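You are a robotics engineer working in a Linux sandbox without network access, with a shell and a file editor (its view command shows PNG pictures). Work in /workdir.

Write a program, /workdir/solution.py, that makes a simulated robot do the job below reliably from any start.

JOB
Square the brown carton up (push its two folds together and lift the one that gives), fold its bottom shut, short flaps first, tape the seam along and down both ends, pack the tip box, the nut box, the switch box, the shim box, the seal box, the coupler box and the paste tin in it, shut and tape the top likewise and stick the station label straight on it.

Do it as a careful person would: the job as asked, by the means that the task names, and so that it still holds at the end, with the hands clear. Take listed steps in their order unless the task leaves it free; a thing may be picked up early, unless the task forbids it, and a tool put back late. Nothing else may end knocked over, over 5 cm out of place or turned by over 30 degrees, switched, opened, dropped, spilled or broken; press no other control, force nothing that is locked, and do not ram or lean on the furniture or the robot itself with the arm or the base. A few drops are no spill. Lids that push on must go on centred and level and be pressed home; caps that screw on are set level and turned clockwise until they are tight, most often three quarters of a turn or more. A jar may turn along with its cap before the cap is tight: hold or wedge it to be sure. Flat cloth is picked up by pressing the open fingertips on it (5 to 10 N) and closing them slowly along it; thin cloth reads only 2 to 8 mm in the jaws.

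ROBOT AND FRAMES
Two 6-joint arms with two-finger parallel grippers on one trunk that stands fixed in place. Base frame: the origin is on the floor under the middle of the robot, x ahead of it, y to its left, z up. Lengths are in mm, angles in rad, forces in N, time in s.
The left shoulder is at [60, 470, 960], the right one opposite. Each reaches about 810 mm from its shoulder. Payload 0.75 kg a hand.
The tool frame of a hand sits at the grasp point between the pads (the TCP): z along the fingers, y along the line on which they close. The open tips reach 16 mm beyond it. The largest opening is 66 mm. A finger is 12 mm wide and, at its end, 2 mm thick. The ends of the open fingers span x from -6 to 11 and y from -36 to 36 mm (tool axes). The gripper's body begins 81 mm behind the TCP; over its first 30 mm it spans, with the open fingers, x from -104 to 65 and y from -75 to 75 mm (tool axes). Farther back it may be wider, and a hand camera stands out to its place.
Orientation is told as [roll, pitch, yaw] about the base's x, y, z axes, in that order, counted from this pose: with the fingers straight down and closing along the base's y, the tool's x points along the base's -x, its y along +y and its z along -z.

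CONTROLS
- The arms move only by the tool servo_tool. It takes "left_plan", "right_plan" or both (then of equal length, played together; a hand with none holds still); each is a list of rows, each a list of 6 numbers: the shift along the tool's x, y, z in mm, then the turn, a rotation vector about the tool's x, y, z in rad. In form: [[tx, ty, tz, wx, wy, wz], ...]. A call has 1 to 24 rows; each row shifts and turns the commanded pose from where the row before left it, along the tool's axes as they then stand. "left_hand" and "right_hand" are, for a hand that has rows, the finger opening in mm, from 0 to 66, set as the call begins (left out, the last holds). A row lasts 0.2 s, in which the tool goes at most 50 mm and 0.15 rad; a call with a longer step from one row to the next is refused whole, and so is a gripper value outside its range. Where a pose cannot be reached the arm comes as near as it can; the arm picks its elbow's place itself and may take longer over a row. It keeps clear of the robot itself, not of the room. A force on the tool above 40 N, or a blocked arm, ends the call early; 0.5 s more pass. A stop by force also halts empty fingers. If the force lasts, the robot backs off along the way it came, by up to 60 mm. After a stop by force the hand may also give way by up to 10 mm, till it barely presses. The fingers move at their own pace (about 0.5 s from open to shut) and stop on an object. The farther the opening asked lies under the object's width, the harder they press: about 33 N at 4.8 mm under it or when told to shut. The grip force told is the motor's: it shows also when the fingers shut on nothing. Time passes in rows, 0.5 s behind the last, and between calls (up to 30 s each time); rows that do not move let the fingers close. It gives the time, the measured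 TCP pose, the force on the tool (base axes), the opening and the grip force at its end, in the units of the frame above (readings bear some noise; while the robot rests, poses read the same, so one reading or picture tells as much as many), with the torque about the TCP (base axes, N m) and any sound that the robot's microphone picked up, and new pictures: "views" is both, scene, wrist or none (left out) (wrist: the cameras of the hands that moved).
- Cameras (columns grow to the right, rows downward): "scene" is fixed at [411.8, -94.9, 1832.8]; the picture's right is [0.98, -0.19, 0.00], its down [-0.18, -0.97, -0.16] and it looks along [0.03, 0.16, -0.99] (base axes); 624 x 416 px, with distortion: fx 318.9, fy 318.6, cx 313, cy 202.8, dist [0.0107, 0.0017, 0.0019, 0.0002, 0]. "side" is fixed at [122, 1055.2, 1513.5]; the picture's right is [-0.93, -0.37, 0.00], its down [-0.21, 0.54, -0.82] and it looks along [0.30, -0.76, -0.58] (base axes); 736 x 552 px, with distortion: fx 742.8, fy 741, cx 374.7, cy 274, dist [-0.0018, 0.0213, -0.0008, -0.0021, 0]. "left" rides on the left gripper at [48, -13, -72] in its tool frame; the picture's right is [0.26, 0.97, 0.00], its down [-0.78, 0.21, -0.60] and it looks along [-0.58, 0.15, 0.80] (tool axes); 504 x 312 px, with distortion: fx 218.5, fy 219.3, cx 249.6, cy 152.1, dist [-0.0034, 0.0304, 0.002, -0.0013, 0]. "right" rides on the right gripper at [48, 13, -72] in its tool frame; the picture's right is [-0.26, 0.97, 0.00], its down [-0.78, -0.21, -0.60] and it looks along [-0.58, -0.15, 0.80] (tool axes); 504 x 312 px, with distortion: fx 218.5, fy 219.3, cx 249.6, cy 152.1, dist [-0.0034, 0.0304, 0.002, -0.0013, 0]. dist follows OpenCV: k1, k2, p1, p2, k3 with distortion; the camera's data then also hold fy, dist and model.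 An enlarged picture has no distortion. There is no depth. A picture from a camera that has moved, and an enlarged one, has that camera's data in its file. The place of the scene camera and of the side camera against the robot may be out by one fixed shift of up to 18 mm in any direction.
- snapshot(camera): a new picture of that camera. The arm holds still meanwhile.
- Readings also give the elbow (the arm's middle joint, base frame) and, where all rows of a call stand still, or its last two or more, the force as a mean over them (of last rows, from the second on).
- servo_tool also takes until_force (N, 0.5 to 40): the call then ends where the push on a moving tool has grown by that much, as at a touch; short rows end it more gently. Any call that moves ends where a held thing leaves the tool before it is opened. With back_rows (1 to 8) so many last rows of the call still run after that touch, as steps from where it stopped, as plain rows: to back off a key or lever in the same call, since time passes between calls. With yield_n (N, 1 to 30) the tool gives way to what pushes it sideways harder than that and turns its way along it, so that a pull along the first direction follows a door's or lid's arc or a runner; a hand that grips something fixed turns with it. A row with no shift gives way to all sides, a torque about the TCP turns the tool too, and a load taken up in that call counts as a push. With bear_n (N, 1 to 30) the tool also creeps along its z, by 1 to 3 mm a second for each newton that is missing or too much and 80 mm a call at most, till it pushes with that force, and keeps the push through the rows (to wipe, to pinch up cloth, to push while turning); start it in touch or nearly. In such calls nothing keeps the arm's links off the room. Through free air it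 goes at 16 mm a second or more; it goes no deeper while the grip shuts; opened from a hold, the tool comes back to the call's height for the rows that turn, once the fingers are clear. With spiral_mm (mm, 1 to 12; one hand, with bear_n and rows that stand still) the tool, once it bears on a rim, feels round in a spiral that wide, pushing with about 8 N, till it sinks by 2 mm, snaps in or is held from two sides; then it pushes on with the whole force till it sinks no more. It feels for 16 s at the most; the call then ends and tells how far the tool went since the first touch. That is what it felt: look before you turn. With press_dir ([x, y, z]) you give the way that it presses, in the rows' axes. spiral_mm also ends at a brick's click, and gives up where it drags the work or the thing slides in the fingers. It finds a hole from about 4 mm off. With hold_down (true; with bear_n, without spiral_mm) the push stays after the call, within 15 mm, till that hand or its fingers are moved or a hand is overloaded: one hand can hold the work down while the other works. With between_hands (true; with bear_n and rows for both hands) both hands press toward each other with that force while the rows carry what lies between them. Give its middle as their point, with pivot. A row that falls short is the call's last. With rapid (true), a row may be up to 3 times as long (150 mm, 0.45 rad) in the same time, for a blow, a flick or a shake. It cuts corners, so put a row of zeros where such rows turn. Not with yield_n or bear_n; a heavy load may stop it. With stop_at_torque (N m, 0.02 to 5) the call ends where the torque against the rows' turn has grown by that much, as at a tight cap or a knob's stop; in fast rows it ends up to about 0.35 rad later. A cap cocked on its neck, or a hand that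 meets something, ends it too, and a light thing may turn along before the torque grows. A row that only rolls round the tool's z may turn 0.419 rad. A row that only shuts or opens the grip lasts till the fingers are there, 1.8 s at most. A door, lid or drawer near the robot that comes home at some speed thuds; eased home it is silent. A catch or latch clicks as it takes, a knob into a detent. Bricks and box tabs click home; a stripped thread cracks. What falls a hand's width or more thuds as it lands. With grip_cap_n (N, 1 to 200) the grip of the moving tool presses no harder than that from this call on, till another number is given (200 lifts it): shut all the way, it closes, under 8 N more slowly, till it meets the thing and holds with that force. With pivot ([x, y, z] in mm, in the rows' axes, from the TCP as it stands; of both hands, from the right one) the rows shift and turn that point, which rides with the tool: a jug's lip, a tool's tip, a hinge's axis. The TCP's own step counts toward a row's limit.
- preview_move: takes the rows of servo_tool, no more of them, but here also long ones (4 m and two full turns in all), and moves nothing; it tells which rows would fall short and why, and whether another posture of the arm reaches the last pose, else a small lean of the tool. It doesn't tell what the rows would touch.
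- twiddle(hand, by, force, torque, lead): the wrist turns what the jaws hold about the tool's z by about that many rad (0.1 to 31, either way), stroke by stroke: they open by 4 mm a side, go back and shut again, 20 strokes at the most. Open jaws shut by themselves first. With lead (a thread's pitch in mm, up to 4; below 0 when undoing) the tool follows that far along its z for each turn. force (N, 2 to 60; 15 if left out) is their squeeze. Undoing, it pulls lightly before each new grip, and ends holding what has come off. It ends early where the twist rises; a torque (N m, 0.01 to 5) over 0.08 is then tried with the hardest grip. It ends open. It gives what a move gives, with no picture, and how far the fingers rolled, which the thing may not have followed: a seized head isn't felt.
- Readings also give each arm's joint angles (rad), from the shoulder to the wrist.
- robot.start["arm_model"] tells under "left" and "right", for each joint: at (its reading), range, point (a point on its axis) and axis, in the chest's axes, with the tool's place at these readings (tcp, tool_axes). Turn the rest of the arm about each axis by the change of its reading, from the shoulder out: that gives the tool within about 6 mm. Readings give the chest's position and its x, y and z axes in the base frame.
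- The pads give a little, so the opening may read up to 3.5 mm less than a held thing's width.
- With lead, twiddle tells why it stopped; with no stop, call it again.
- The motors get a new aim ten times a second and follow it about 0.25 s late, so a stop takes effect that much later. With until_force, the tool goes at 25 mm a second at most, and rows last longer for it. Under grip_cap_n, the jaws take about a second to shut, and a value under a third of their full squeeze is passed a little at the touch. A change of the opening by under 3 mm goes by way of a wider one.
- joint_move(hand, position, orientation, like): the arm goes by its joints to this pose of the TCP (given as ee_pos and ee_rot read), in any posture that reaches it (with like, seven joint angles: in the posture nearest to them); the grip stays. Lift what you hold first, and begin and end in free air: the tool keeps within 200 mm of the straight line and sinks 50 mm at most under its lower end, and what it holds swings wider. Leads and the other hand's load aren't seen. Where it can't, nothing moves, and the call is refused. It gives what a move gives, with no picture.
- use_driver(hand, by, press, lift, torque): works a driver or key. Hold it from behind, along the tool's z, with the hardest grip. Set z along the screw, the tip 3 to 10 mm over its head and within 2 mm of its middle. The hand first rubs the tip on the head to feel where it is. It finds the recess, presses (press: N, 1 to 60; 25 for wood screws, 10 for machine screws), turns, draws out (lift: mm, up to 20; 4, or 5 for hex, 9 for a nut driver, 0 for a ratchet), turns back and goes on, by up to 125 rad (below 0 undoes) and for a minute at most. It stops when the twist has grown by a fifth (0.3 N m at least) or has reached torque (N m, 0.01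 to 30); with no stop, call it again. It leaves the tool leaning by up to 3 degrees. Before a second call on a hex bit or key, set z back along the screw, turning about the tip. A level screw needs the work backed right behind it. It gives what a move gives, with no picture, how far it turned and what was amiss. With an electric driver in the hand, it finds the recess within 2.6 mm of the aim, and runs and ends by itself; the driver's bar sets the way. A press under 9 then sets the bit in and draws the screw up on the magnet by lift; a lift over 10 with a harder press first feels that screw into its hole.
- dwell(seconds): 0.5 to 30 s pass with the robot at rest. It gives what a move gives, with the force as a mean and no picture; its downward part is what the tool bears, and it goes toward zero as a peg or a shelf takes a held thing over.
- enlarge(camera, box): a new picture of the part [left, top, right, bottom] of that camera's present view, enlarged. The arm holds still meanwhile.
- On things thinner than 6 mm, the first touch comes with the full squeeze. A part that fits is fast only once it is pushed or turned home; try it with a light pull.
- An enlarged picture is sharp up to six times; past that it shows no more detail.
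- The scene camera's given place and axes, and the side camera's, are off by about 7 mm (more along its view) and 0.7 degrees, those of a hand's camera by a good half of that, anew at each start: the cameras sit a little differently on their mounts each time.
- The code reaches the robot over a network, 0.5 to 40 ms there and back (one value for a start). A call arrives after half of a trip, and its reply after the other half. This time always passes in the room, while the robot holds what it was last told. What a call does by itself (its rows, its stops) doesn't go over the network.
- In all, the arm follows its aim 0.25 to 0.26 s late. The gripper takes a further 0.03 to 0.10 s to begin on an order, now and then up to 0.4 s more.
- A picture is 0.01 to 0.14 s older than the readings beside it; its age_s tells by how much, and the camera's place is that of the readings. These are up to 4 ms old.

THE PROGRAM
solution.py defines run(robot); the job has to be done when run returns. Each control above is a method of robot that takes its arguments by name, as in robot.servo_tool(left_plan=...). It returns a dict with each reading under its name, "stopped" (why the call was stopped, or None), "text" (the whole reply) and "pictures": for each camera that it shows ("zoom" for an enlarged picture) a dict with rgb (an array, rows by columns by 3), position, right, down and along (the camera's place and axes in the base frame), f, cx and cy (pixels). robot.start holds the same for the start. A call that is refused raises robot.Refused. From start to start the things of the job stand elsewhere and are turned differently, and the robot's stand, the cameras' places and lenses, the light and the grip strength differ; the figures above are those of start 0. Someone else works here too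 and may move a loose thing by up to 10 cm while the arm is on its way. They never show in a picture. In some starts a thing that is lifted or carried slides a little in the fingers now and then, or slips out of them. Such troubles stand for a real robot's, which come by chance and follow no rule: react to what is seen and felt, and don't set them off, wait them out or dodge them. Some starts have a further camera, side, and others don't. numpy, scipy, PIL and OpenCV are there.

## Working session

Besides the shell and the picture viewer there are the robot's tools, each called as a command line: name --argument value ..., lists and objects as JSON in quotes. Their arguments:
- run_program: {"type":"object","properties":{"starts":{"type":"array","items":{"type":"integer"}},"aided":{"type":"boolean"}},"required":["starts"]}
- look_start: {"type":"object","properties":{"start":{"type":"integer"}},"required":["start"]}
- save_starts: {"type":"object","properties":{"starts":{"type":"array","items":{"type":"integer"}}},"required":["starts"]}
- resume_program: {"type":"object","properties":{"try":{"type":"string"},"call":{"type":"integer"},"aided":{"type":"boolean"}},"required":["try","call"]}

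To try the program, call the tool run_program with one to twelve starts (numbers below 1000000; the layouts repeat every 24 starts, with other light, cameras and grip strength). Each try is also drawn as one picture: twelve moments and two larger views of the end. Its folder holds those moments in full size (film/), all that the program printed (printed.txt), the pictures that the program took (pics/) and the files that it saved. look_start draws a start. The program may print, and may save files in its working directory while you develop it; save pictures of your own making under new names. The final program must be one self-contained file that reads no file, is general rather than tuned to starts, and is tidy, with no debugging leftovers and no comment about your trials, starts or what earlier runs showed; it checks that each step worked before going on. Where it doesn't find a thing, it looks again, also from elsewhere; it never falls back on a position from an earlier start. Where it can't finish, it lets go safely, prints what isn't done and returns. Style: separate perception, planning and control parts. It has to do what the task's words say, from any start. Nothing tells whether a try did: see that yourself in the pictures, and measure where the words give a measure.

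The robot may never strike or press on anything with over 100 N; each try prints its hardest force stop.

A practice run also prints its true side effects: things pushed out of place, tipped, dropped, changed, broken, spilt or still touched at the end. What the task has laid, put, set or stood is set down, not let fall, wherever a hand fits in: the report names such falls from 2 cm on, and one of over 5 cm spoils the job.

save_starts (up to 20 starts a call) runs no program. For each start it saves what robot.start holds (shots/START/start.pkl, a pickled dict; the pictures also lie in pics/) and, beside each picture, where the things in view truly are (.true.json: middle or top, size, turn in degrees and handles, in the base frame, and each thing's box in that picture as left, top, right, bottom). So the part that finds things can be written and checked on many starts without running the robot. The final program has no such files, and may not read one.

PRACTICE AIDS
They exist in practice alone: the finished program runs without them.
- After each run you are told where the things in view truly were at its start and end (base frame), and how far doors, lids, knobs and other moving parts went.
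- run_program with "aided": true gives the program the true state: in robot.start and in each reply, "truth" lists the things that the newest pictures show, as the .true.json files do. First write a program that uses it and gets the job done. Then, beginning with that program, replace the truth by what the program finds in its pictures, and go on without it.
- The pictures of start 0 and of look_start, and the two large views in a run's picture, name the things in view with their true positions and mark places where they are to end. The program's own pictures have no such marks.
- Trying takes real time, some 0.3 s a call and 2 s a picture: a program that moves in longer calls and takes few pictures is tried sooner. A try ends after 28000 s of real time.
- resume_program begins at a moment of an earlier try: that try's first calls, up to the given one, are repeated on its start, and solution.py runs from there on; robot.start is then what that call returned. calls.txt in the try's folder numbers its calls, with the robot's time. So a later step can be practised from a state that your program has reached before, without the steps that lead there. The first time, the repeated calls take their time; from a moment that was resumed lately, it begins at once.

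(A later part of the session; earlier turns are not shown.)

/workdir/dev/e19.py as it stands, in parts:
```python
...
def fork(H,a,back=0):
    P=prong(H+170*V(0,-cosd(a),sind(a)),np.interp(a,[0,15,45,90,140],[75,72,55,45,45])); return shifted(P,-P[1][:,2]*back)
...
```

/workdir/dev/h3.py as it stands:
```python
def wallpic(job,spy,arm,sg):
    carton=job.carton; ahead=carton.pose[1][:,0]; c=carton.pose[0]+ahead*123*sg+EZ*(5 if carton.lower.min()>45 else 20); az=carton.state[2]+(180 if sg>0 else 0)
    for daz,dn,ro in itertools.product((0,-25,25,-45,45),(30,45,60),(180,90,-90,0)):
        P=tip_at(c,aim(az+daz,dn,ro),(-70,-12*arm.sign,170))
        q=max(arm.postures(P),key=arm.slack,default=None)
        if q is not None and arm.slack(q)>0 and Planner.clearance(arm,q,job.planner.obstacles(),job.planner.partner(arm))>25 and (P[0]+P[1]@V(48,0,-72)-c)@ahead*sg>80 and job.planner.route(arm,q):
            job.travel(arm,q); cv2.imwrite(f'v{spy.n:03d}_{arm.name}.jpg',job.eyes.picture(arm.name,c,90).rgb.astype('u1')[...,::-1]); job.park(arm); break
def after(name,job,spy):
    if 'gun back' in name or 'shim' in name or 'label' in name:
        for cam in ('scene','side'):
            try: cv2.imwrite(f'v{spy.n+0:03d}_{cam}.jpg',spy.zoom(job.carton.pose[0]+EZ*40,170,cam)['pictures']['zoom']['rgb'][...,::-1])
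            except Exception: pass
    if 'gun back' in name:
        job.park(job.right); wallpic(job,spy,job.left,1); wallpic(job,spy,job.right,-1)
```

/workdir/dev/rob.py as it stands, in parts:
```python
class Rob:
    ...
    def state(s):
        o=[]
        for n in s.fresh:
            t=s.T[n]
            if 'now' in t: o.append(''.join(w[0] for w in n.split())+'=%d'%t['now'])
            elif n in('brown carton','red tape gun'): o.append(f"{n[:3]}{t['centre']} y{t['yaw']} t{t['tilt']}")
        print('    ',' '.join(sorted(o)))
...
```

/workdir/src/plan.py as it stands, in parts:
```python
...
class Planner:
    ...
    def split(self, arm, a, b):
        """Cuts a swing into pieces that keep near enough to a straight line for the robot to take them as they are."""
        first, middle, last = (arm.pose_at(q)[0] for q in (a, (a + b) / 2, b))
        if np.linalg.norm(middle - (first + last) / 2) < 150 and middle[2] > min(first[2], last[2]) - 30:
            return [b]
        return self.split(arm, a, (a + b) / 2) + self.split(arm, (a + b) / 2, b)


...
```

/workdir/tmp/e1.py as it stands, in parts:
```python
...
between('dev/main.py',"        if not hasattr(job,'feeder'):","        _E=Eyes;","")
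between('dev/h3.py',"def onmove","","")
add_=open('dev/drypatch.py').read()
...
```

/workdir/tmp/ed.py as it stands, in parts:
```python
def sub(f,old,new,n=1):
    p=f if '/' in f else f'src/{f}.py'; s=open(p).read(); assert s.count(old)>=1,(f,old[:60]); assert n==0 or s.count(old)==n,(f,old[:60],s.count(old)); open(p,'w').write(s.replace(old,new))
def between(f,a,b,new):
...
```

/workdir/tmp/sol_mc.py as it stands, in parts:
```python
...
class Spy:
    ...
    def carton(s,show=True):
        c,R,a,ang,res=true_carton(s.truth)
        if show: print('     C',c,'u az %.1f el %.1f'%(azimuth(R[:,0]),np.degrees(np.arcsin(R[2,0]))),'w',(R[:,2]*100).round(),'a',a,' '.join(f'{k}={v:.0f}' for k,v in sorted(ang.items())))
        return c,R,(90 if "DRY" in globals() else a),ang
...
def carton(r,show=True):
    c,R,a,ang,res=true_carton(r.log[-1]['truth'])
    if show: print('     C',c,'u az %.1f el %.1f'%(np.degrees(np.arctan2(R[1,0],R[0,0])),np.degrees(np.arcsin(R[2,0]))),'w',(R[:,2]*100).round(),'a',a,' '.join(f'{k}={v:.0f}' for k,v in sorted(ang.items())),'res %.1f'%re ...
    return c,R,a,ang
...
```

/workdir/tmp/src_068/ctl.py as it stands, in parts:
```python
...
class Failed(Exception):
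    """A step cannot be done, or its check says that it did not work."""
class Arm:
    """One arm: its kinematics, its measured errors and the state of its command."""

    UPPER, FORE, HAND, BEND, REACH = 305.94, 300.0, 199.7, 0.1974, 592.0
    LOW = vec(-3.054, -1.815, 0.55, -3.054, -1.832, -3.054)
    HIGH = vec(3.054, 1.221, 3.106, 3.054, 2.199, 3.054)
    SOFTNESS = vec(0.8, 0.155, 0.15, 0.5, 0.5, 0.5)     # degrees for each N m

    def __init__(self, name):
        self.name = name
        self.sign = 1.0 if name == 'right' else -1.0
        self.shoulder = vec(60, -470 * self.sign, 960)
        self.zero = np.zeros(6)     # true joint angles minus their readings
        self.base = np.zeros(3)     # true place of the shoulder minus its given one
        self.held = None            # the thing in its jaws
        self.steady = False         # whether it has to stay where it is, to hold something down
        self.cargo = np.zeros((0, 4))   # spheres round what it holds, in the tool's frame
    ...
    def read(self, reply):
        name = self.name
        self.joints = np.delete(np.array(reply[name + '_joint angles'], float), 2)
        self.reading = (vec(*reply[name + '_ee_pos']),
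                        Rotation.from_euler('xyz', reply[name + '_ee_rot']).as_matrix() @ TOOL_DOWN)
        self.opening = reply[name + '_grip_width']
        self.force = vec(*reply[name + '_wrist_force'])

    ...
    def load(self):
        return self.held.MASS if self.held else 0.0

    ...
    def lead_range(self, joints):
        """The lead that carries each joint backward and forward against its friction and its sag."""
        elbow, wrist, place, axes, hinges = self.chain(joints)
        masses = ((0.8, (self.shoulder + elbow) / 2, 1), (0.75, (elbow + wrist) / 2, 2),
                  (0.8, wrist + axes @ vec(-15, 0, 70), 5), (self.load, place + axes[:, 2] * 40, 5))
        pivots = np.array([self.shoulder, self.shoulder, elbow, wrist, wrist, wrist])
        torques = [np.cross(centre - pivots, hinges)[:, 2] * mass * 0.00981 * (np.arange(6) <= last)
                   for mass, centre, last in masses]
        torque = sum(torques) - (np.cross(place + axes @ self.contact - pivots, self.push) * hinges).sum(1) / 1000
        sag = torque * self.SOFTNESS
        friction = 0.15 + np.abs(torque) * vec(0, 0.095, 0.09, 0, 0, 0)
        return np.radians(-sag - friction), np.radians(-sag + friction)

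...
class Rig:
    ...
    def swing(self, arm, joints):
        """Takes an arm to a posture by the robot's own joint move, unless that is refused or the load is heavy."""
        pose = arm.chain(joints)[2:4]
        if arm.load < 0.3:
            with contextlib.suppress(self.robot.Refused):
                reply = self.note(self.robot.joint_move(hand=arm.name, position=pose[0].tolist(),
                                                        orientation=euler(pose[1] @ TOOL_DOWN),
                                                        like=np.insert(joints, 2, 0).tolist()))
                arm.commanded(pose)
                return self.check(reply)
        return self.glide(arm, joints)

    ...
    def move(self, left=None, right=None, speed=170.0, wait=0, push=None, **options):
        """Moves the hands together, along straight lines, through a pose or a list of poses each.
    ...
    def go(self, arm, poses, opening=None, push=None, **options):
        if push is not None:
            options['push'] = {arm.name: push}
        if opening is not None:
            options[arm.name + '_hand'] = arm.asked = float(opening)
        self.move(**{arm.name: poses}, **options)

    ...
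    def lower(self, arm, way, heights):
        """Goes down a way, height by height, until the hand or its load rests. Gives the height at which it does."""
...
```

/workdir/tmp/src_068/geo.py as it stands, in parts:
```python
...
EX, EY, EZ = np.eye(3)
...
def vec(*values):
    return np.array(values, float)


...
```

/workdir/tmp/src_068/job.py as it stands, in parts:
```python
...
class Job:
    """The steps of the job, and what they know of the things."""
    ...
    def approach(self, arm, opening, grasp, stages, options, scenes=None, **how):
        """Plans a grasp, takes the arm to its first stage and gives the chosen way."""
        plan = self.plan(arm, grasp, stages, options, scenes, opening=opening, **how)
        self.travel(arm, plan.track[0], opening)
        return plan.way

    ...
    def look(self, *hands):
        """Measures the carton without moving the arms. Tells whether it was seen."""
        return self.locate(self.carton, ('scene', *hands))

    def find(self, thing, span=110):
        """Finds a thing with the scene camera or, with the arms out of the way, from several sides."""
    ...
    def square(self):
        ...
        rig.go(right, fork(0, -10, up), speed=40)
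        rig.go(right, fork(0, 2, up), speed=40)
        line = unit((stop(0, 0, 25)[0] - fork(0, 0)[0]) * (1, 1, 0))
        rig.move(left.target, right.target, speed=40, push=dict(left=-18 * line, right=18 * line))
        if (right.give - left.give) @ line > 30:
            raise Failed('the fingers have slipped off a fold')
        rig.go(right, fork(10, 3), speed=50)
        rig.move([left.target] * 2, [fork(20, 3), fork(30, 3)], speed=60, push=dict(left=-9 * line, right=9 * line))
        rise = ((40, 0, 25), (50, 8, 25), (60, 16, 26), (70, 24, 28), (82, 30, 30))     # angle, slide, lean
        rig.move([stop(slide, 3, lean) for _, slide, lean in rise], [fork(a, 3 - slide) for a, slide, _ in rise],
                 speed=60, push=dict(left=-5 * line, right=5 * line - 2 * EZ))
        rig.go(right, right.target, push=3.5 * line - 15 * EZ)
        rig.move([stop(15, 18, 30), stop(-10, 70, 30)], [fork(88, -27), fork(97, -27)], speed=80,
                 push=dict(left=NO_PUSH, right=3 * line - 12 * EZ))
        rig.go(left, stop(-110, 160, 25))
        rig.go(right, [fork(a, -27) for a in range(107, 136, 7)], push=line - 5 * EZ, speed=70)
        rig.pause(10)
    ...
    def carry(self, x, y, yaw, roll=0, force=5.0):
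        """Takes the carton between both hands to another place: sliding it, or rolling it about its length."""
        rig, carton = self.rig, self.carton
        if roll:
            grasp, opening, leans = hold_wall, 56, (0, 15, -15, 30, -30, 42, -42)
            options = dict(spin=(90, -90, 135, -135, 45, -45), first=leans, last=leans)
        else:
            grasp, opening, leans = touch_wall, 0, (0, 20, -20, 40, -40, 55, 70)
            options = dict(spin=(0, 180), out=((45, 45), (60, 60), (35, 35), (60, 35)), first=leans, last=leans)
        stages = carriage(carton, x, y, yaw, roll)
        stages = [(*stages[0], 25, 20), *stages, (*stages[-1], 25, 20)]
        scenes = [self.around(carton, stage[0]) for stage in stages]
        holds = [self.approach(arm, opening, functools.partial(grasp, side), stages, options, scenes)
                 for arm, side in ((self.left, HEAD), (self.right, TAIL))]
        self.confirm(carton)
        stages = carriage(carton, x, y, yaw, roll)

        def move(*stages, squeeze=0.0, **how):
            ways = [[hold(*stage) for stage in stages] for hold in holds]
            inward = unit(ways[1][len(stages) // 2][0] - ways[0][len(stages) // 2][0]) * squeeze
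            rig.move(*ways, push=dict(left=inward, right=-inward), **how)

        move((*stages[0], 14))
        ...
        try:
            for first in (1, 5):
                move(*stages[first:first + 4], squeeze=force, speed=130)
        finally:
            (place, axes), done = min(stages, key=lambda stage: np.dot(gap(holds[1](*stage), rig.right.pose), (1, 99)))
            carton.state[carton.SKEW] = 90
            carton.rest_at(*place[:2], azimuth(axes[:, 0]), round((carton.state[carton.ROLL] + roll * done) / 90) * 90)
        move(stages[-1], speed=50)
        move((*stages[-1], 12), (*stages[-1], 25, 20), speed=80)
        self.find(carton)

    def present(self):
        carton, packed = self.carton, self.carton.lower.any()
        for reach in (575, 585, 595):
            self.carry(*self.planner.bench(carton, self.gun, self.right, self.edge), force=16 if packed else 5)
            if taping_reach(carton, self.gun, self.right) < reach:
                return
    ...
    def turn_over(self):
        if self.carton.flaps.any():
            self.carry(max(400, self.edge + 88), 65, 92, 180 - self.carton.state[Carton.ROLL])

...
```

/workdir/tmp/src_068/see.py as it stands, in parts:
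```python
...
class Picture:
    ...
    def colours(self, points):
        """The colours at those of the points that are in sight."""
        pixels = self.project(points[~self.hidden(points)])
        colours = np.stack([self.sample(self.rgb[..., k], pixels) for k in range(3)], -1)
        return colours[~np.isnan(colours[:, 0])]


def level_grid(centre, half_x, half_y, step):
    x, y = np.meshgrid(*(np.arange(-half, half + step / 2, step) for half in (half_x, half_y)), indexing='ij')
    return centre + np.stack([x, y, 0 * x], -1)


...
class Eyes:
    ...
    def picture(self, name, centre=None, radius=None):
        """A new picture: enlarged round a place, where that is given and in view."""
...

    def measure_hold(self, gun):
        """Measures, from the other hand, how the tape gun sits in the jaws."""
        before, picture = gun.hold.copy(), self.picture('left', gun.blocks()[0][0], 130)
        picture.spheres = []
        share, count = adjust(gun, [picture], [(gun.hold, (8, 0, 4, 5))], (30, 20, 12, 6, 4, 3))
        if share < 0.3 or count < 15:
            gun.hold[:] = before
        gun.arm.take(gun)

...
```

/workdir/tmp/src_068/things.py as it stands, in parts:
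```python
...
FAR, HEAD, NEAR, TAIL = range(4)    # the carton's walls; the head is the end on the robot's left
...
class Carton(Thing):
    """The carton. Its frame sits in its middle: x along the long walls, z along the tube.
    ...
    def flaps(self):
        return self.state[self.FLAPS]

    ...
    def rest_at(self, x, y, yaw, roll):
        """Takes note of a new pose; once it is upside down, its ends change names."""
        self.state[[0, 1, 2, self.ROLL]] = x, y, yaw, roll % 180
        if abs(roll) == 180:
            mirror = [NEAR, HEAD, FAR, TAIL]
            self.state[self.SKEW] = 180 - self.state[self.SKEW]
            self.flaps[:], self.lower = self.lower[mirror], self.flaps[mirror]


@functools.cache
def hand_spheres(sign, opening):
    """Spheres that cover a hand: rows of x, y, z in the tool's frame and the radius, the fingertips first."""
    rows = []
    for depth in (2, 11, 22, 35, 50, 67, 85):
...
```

```bash
cd /workdir && python3 - <<'E'
import glob,re,numpy as np,pickle,os
R=[]
for f in sorted(glob.glob('runs/0[67][0-9]_start*/dev.txt')):
    t=open(f).read()
    if 'STEP 1 ' not in t or not os.path.exists(f[:-7]+'log.pkl'): continue
    s=t.split('STEP 1 ')[1].split('STEP')[0]; L=pickle.load(open(f[:-7]+'log.pkl','rb'))
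    ls=[l for l in s.split('\n') if ' mv ' in l]
    for i,l in enumerate(ls[:-4]):
        if ' r [' in l and 'mv l' in l and 'mv r' in ls[i+1] and 'mv r' in ls[i+2] and 'mv l' in ls[i+3] and ' r [' in ls[i+3]:
            n=int(l[1:].split()[0]); z=[L[n+k]['right_ee_pos'][2] for k in range(5)]
            R.append((round(z[3]-z[0],1),f[5:-8].replace('start',''),round(z[2]-z[0],1),L[n]['right_wrist_force'][2]))
print(sorted(R))
E
```

```text
[(5.9, '071_96', 6.8, 13.8), (6.0, '062_25', 7.1, 14.6), (6.9, '067_79', 8.2, 15.8), (7.0, '062_27', 7.5, 16.0), (7.0, '067_73', 7.7, 15.8), (7.1, '071_96', 8.2, 11.3), (7.3, '067_75', 7.3, 14.0), (7.5, '062_32', 8.7, 17.4), (7.5, '067_77', 7.6, 14.4), (7.6, '062_13', 8.5, 15.4), (7.6, '062_28', 8.2, 14.9), (7.6, '067_82', 7.8, 19.0), (7.7, '061_13', 8.5, 12.8), (7.7, '067_72', 9.0, 11.0), (7.7, '067_74', 7.9, 13.0), (7.7, '067_81', 8.6, 13.1), (7.8, '067_83', 7.7, 15.4), (7.9, '061_1', 8.6, 12.9), (7.9, '067_28', 8.4, 13.5), (8.0, '063_48', 7.8, 14.2), (8.0, '063_55', 9.0, 15.5), (8.1, '067_78', 7.9, 17.9), (8.2, '061_0', 8.1, 12.8), (8.2, '062_34', 9.4, 17.2), (8.2, '067_76', 8.5, 12.1), (8.3, '063_50', 9.3, 16.5), (8.3, '063_53', 9.2, 16.7), (8.4, '062_33', 8.6, 12.2), (8.4, '062_35', 8.3, 13.8), (8.4, '063_51', 9.5, 13.4), (8.5, '063_49', 9.6, 14.7), (8.6, '061_5', 8.3, 9.9), (8.6, '062_26', 9.6, 18.4), (8.6, '063_28', 9.4, 14.5), (8.6, '063_54', 8.7, 15.8), (8.6, '063_58', 9.6, 22.0), (8.7, '062_30', 9.2, 18.6), (8.7, '062_36', 9.4, 13.6), (9.0, '063_56', 10.5, 18.2), (9.2, '061_10', 9.6, 23.8), (9.2, '063_59', 9.8, 10.9), (9.4, '061_6', 10.0, 16.5), (9.9, '063_57', 11.5, 12.0), (10.5, '062_31', 11.8, 19.1), (10.8, '063_53', 9.8, 15.6)]
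```

```bash
cd /workdir && python3 - <<'E'
exec(open('tmp/ed.py').read())
print(open('tmp/ed.py').read())
E
python3 - <<'E'
import os; os.chdir('/workdir')
def sub(f,a,b):
    f=f'src/{f}.py'; t=open(f).read(); assert t.count(a)==1,(f,a,t.count(a)); open(f,'w').write(t.replace(a,b))
sub('ctl',"""    SOFTNESS = vec(0.8, 0.155, 0.15, 0.5, 0.5, 0.5)     # degrees for each N m
""","""    SOFTNESS = vec(0.8, 0.155, 0.15, 0.5, 0.5, 0.5)     # degrees for each N m
    MOST_SAG = 5.8      # degrees; the robot takes an arm that trails its command much farther for blocked
""")
sub('ctl',"sag = torque * self.SOFTNESS","sag = np.clip(torque * self.SOFTNESS, -self.MOST_SAG, self.MOST_SAG)")
sub('job',"""        rise = ((40, 0, 25)""","""        if (left.give - right.give) @ line > 8:
            rig.go(right, [fork(15, 3), fork(0, 0, up)], speed=60)
            raise Failed('the carton has risen without opening')
        rise = ((40, 0, 25)""")
sub('job','''sliding it, or rolling it about its length."""''','''sliding it, or rolling it about its length.

        For rolling, the jaws of the two hands stand crosswise, so that it cannot swivel between two fingertips.
        """''')
sub('job',"""            options = dict(spin=(90, -90, 135, -135, 45, -45), first=leans, last=leans)
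""","""            spins, options = {HEAD: (45, 135, -45, -135, 0, 180), TAIL: (90, -90)}, dict(first=leans, last=leans)
""")
sub('job',"""            options = dict(spin=(0, 180), out=((45, 45), (60, 60), (35, 35), (60, 35)), first=leans, last=leans)
""","""            spins = dict.fromkeys((HEAD, TAIL), (0, 180))
            options = dict(out=((45, 45), (60, 60), (35, 35), (60, 35)), first=leans, last=leans)
""")
sub('job',"""        holds = [self.approach(arm, opening, functools.partial(grasp, side), stages, options, scenes)
                 for arm, side in ((self.left, HEAD), (self.right, TAIL))]
""","""        holds = [self.approach(arm, opening, functools.partial(grasp, side), stages, dict(spin=spins[side], **options),
                               scenes) for arm, side in ((self.left, HEAD), (self.right, TAIL))]
""")
sub('job',"""        move((*stages[-1], 12), (*stages[-1], 25, 20), speed=80)
        self.find(carton)
""","""        move((*stages[-1], 12), (*stages[-1], 25, 20), speed=80)
        seen = self.look()
        if roll and not self.eyes.sees_into(carton):
            carton.tip_back()
            raise Failed('the carton has not come upright')
        if not seen:
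            self.find(carton)
""")
sub('see',"""    def measure_hold(self, gun):""",'''    def sees_into(self, carton):
        """Whether the carton's top shows the shade of an open mouth rather than an evenly lit side."""
        place, axes = carton.pose
        spots = level_grid(EZ * (carton.TOP + carton.FLAP), 100, 65, 5).reshape(-1, 3)
        red = self.picture('scene', carton.middle, carton.VIEW).colours(place + spots @ axes.T)[:, 0]
        return len(red) < len(spots) / 2 or np.percentile(red, 10) < 0.86 * np.percentile(red, 60)

    def measure_hold(self, gun):''')
sub('things',"""self.lower[mirror], self.flaps[mirror]
""",'''self.lower[mirror], self.flaps[mirror]

    def tip_back(self):
        """Takes note that it has not come upright but lies on its side, a quarter turn short."""
        self.rest_at(*self.state[:3], 180)
        self.state[self.ROLL] = 90
''')
E
echo "Eyes.sees_into=lambda *a:True" >> dev/drypatch.py; ./mk; time ./dryall
```

```text
def sub(f,old,new,n=1):
    p=f if '/' in f else f'src/{f}.py'; s=open(p).read(); assert s.count(old)>=1,(f,old[:60]); assert n==0 or s.count(old)==n,(f,old[:60],s.count(old)); open(p,'w').write(s.replace(old,new))
def between(f,a,b,new):
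    p=f if '/' in f else f'src/{f}.py'; s=open(p).read(); i=s.index(a); j=s.index(b,i) if b else len(s); open(p,'w').write(s[:i]+new+s[j:])
def add(f,new):
    p=f'src/{f}.py'; s=open(p).read().rstrip('\n'); open(p,'w').write(s+'\n\n\n'+new.strip('\n')+'\n\n\n')

0: carry [440. -70. 145.] {'force': 5}; carry [440. -60. 150.] {'force': 16}; pair 0.94 [20, 90, 180, 1, 42]; OK t=890 real=27
1: pair DRAG carton [ 0. 12.  0.]; carry [390 -60 150] {'force': 5}; carry [390 -60 150] {'force': 16}; 19 l0.39 touch_wall; pair 0.67 [-35, -90, 0, 1, 42]; OK t=898 real=36
2: pair DRAG carton [-25.   0.   0.]; carry [375 -60 150] {'force': 5}; carry [390 -50 155] {'force': 16}; 19 l0.28 touch_wall; 19 r0.36 touch_wall; pair 0.97 [0, 90, 180, 1, 35]; OK t=899 real=36
3: carry [440. -70. 150.] {'force': 5}; carry [440. -60. 150.] {'force': 16}; pair 0.90 [-20, 90, 0, 1, 42]; OK t=881 real=31
4: carry [442. -50. 150.] {'force': 5}; 14 l0.36 pick_good; 14 l0.36 pick_good; carry [442. -50. 150.] {'force': 16}; 19 r0.39 touch_wall; pair 0.97 [0, 90, 180, 1, 35]; OK t=873 real=29
5: pair DRAG carton [ 0.  0. -6.]; carry [375 -50 155] {'force': 5}; carry [390 -40 150] {'force': 16}; 19 l0.39 touch_wall; pair 0.41 [-50, 90, 0, 1, 42]; OK t=901 real=34
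6: carry [390 -60 155] {'force': 5}; carry [390 -50 150] {'force': 16}; pair 0.41 [-50, 90, 0, 1, 42]; OK t=897 real=34
7: carry [390 -60 150] {'force': 5}; carry [390 -60 150] {'force': 16}; 19 l0.39 touch_wall; pair 0.67 [-35, -90, 0, 1, 42]; OK t=880 real=32
8: carry [390 -60 150] {'force': 5}; carry [390 -60 150] {'force': 16}; 19 l0.39 touch_wall; pair 0.98 [0, 90, 180, 1, 35]; OK t=871 real=31
9: carry [375 -60 155] {'force': 5}; carry [390 -50 150] {'force': 16}; pair 0.94 [20, 90, 180, 1, 42]; OK t=896 real=30
10: pair DRAG carton [  0. -12.   0.]; carry [390 -60 150] {'force': 5}; 13 l0.39 pick_good; 13 l0.39 pick_good; 15 l-0.19 pick_good; 15 l-0.19 pick_good; pair DRAG seal box [-30.   0.   0.]; carry [390 -60 150] {'force': 16}; 19 l0.39 touch_wall; pair 0.67 [-35, -90, 0, 1, 42]; OK t=903 real=34
11: carry [440. -70. 145.] {'force': 5}; carry [440. -60. 150.] {'force': 16}; 19 r0.33 touch_wall; pair 0.96 [0, 90, 180, 1, 35]; OK t=878 real=25
13: carry [390 -60 150] {'force': 5}; carry [390 -60 150] {'force': 16}; 19 l0.39 touch_wall; pair 0.90 [-20, 90, 0, 1, 42]; OK t=903 real=36
real	3m49.438s
user	6m48.142s
sys	0m1.355s
```

```bash
cd /workdir && python3 - <<'E'
exec(open('tmp/ed.py').read())
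sub('job',"65, 92, 180 - self.carton.state[Carton.ROLL])","65, 92, 180 - self.carton.state[Carton.ROLL], force=8)")
import pickle
K={n:round(pickle.load(open(f'shots/{n}/start.pkl','rb'))['pictures']['scene']['position'][0],1) for n in (2,7,9)}
print(K)
open('dev/h4.py','w').write(open('dev/h3.py').read()+f'''
_K={K!r}; _done=[]; _car=carriage; _cy0=Job.carry
def _carry(s,x,y,yaw,roll=0,force=5.0):
    me=[n for n,v in _K.items() if abs(s.eyes.cameras['scene'].mount[0][0]-v)<0.06]
    if me and not _done and roll==(90 if me[0]==9 else 180):
        _done.append(1); globals()['carriage']=lambda c,x,y,yaw,r:_car(c,x,y,yaw,r-89.9)
    try: return _cy0(s,x,y,yaw,roll,force)
    finally: globals()['carriage']=_car
Job.carry=_carry
''')
E
./mk retry h4.py
```

```text
{2: np.float64(165.7), 7: np.float64(160.9), 9: np.float64(308.1)}
```

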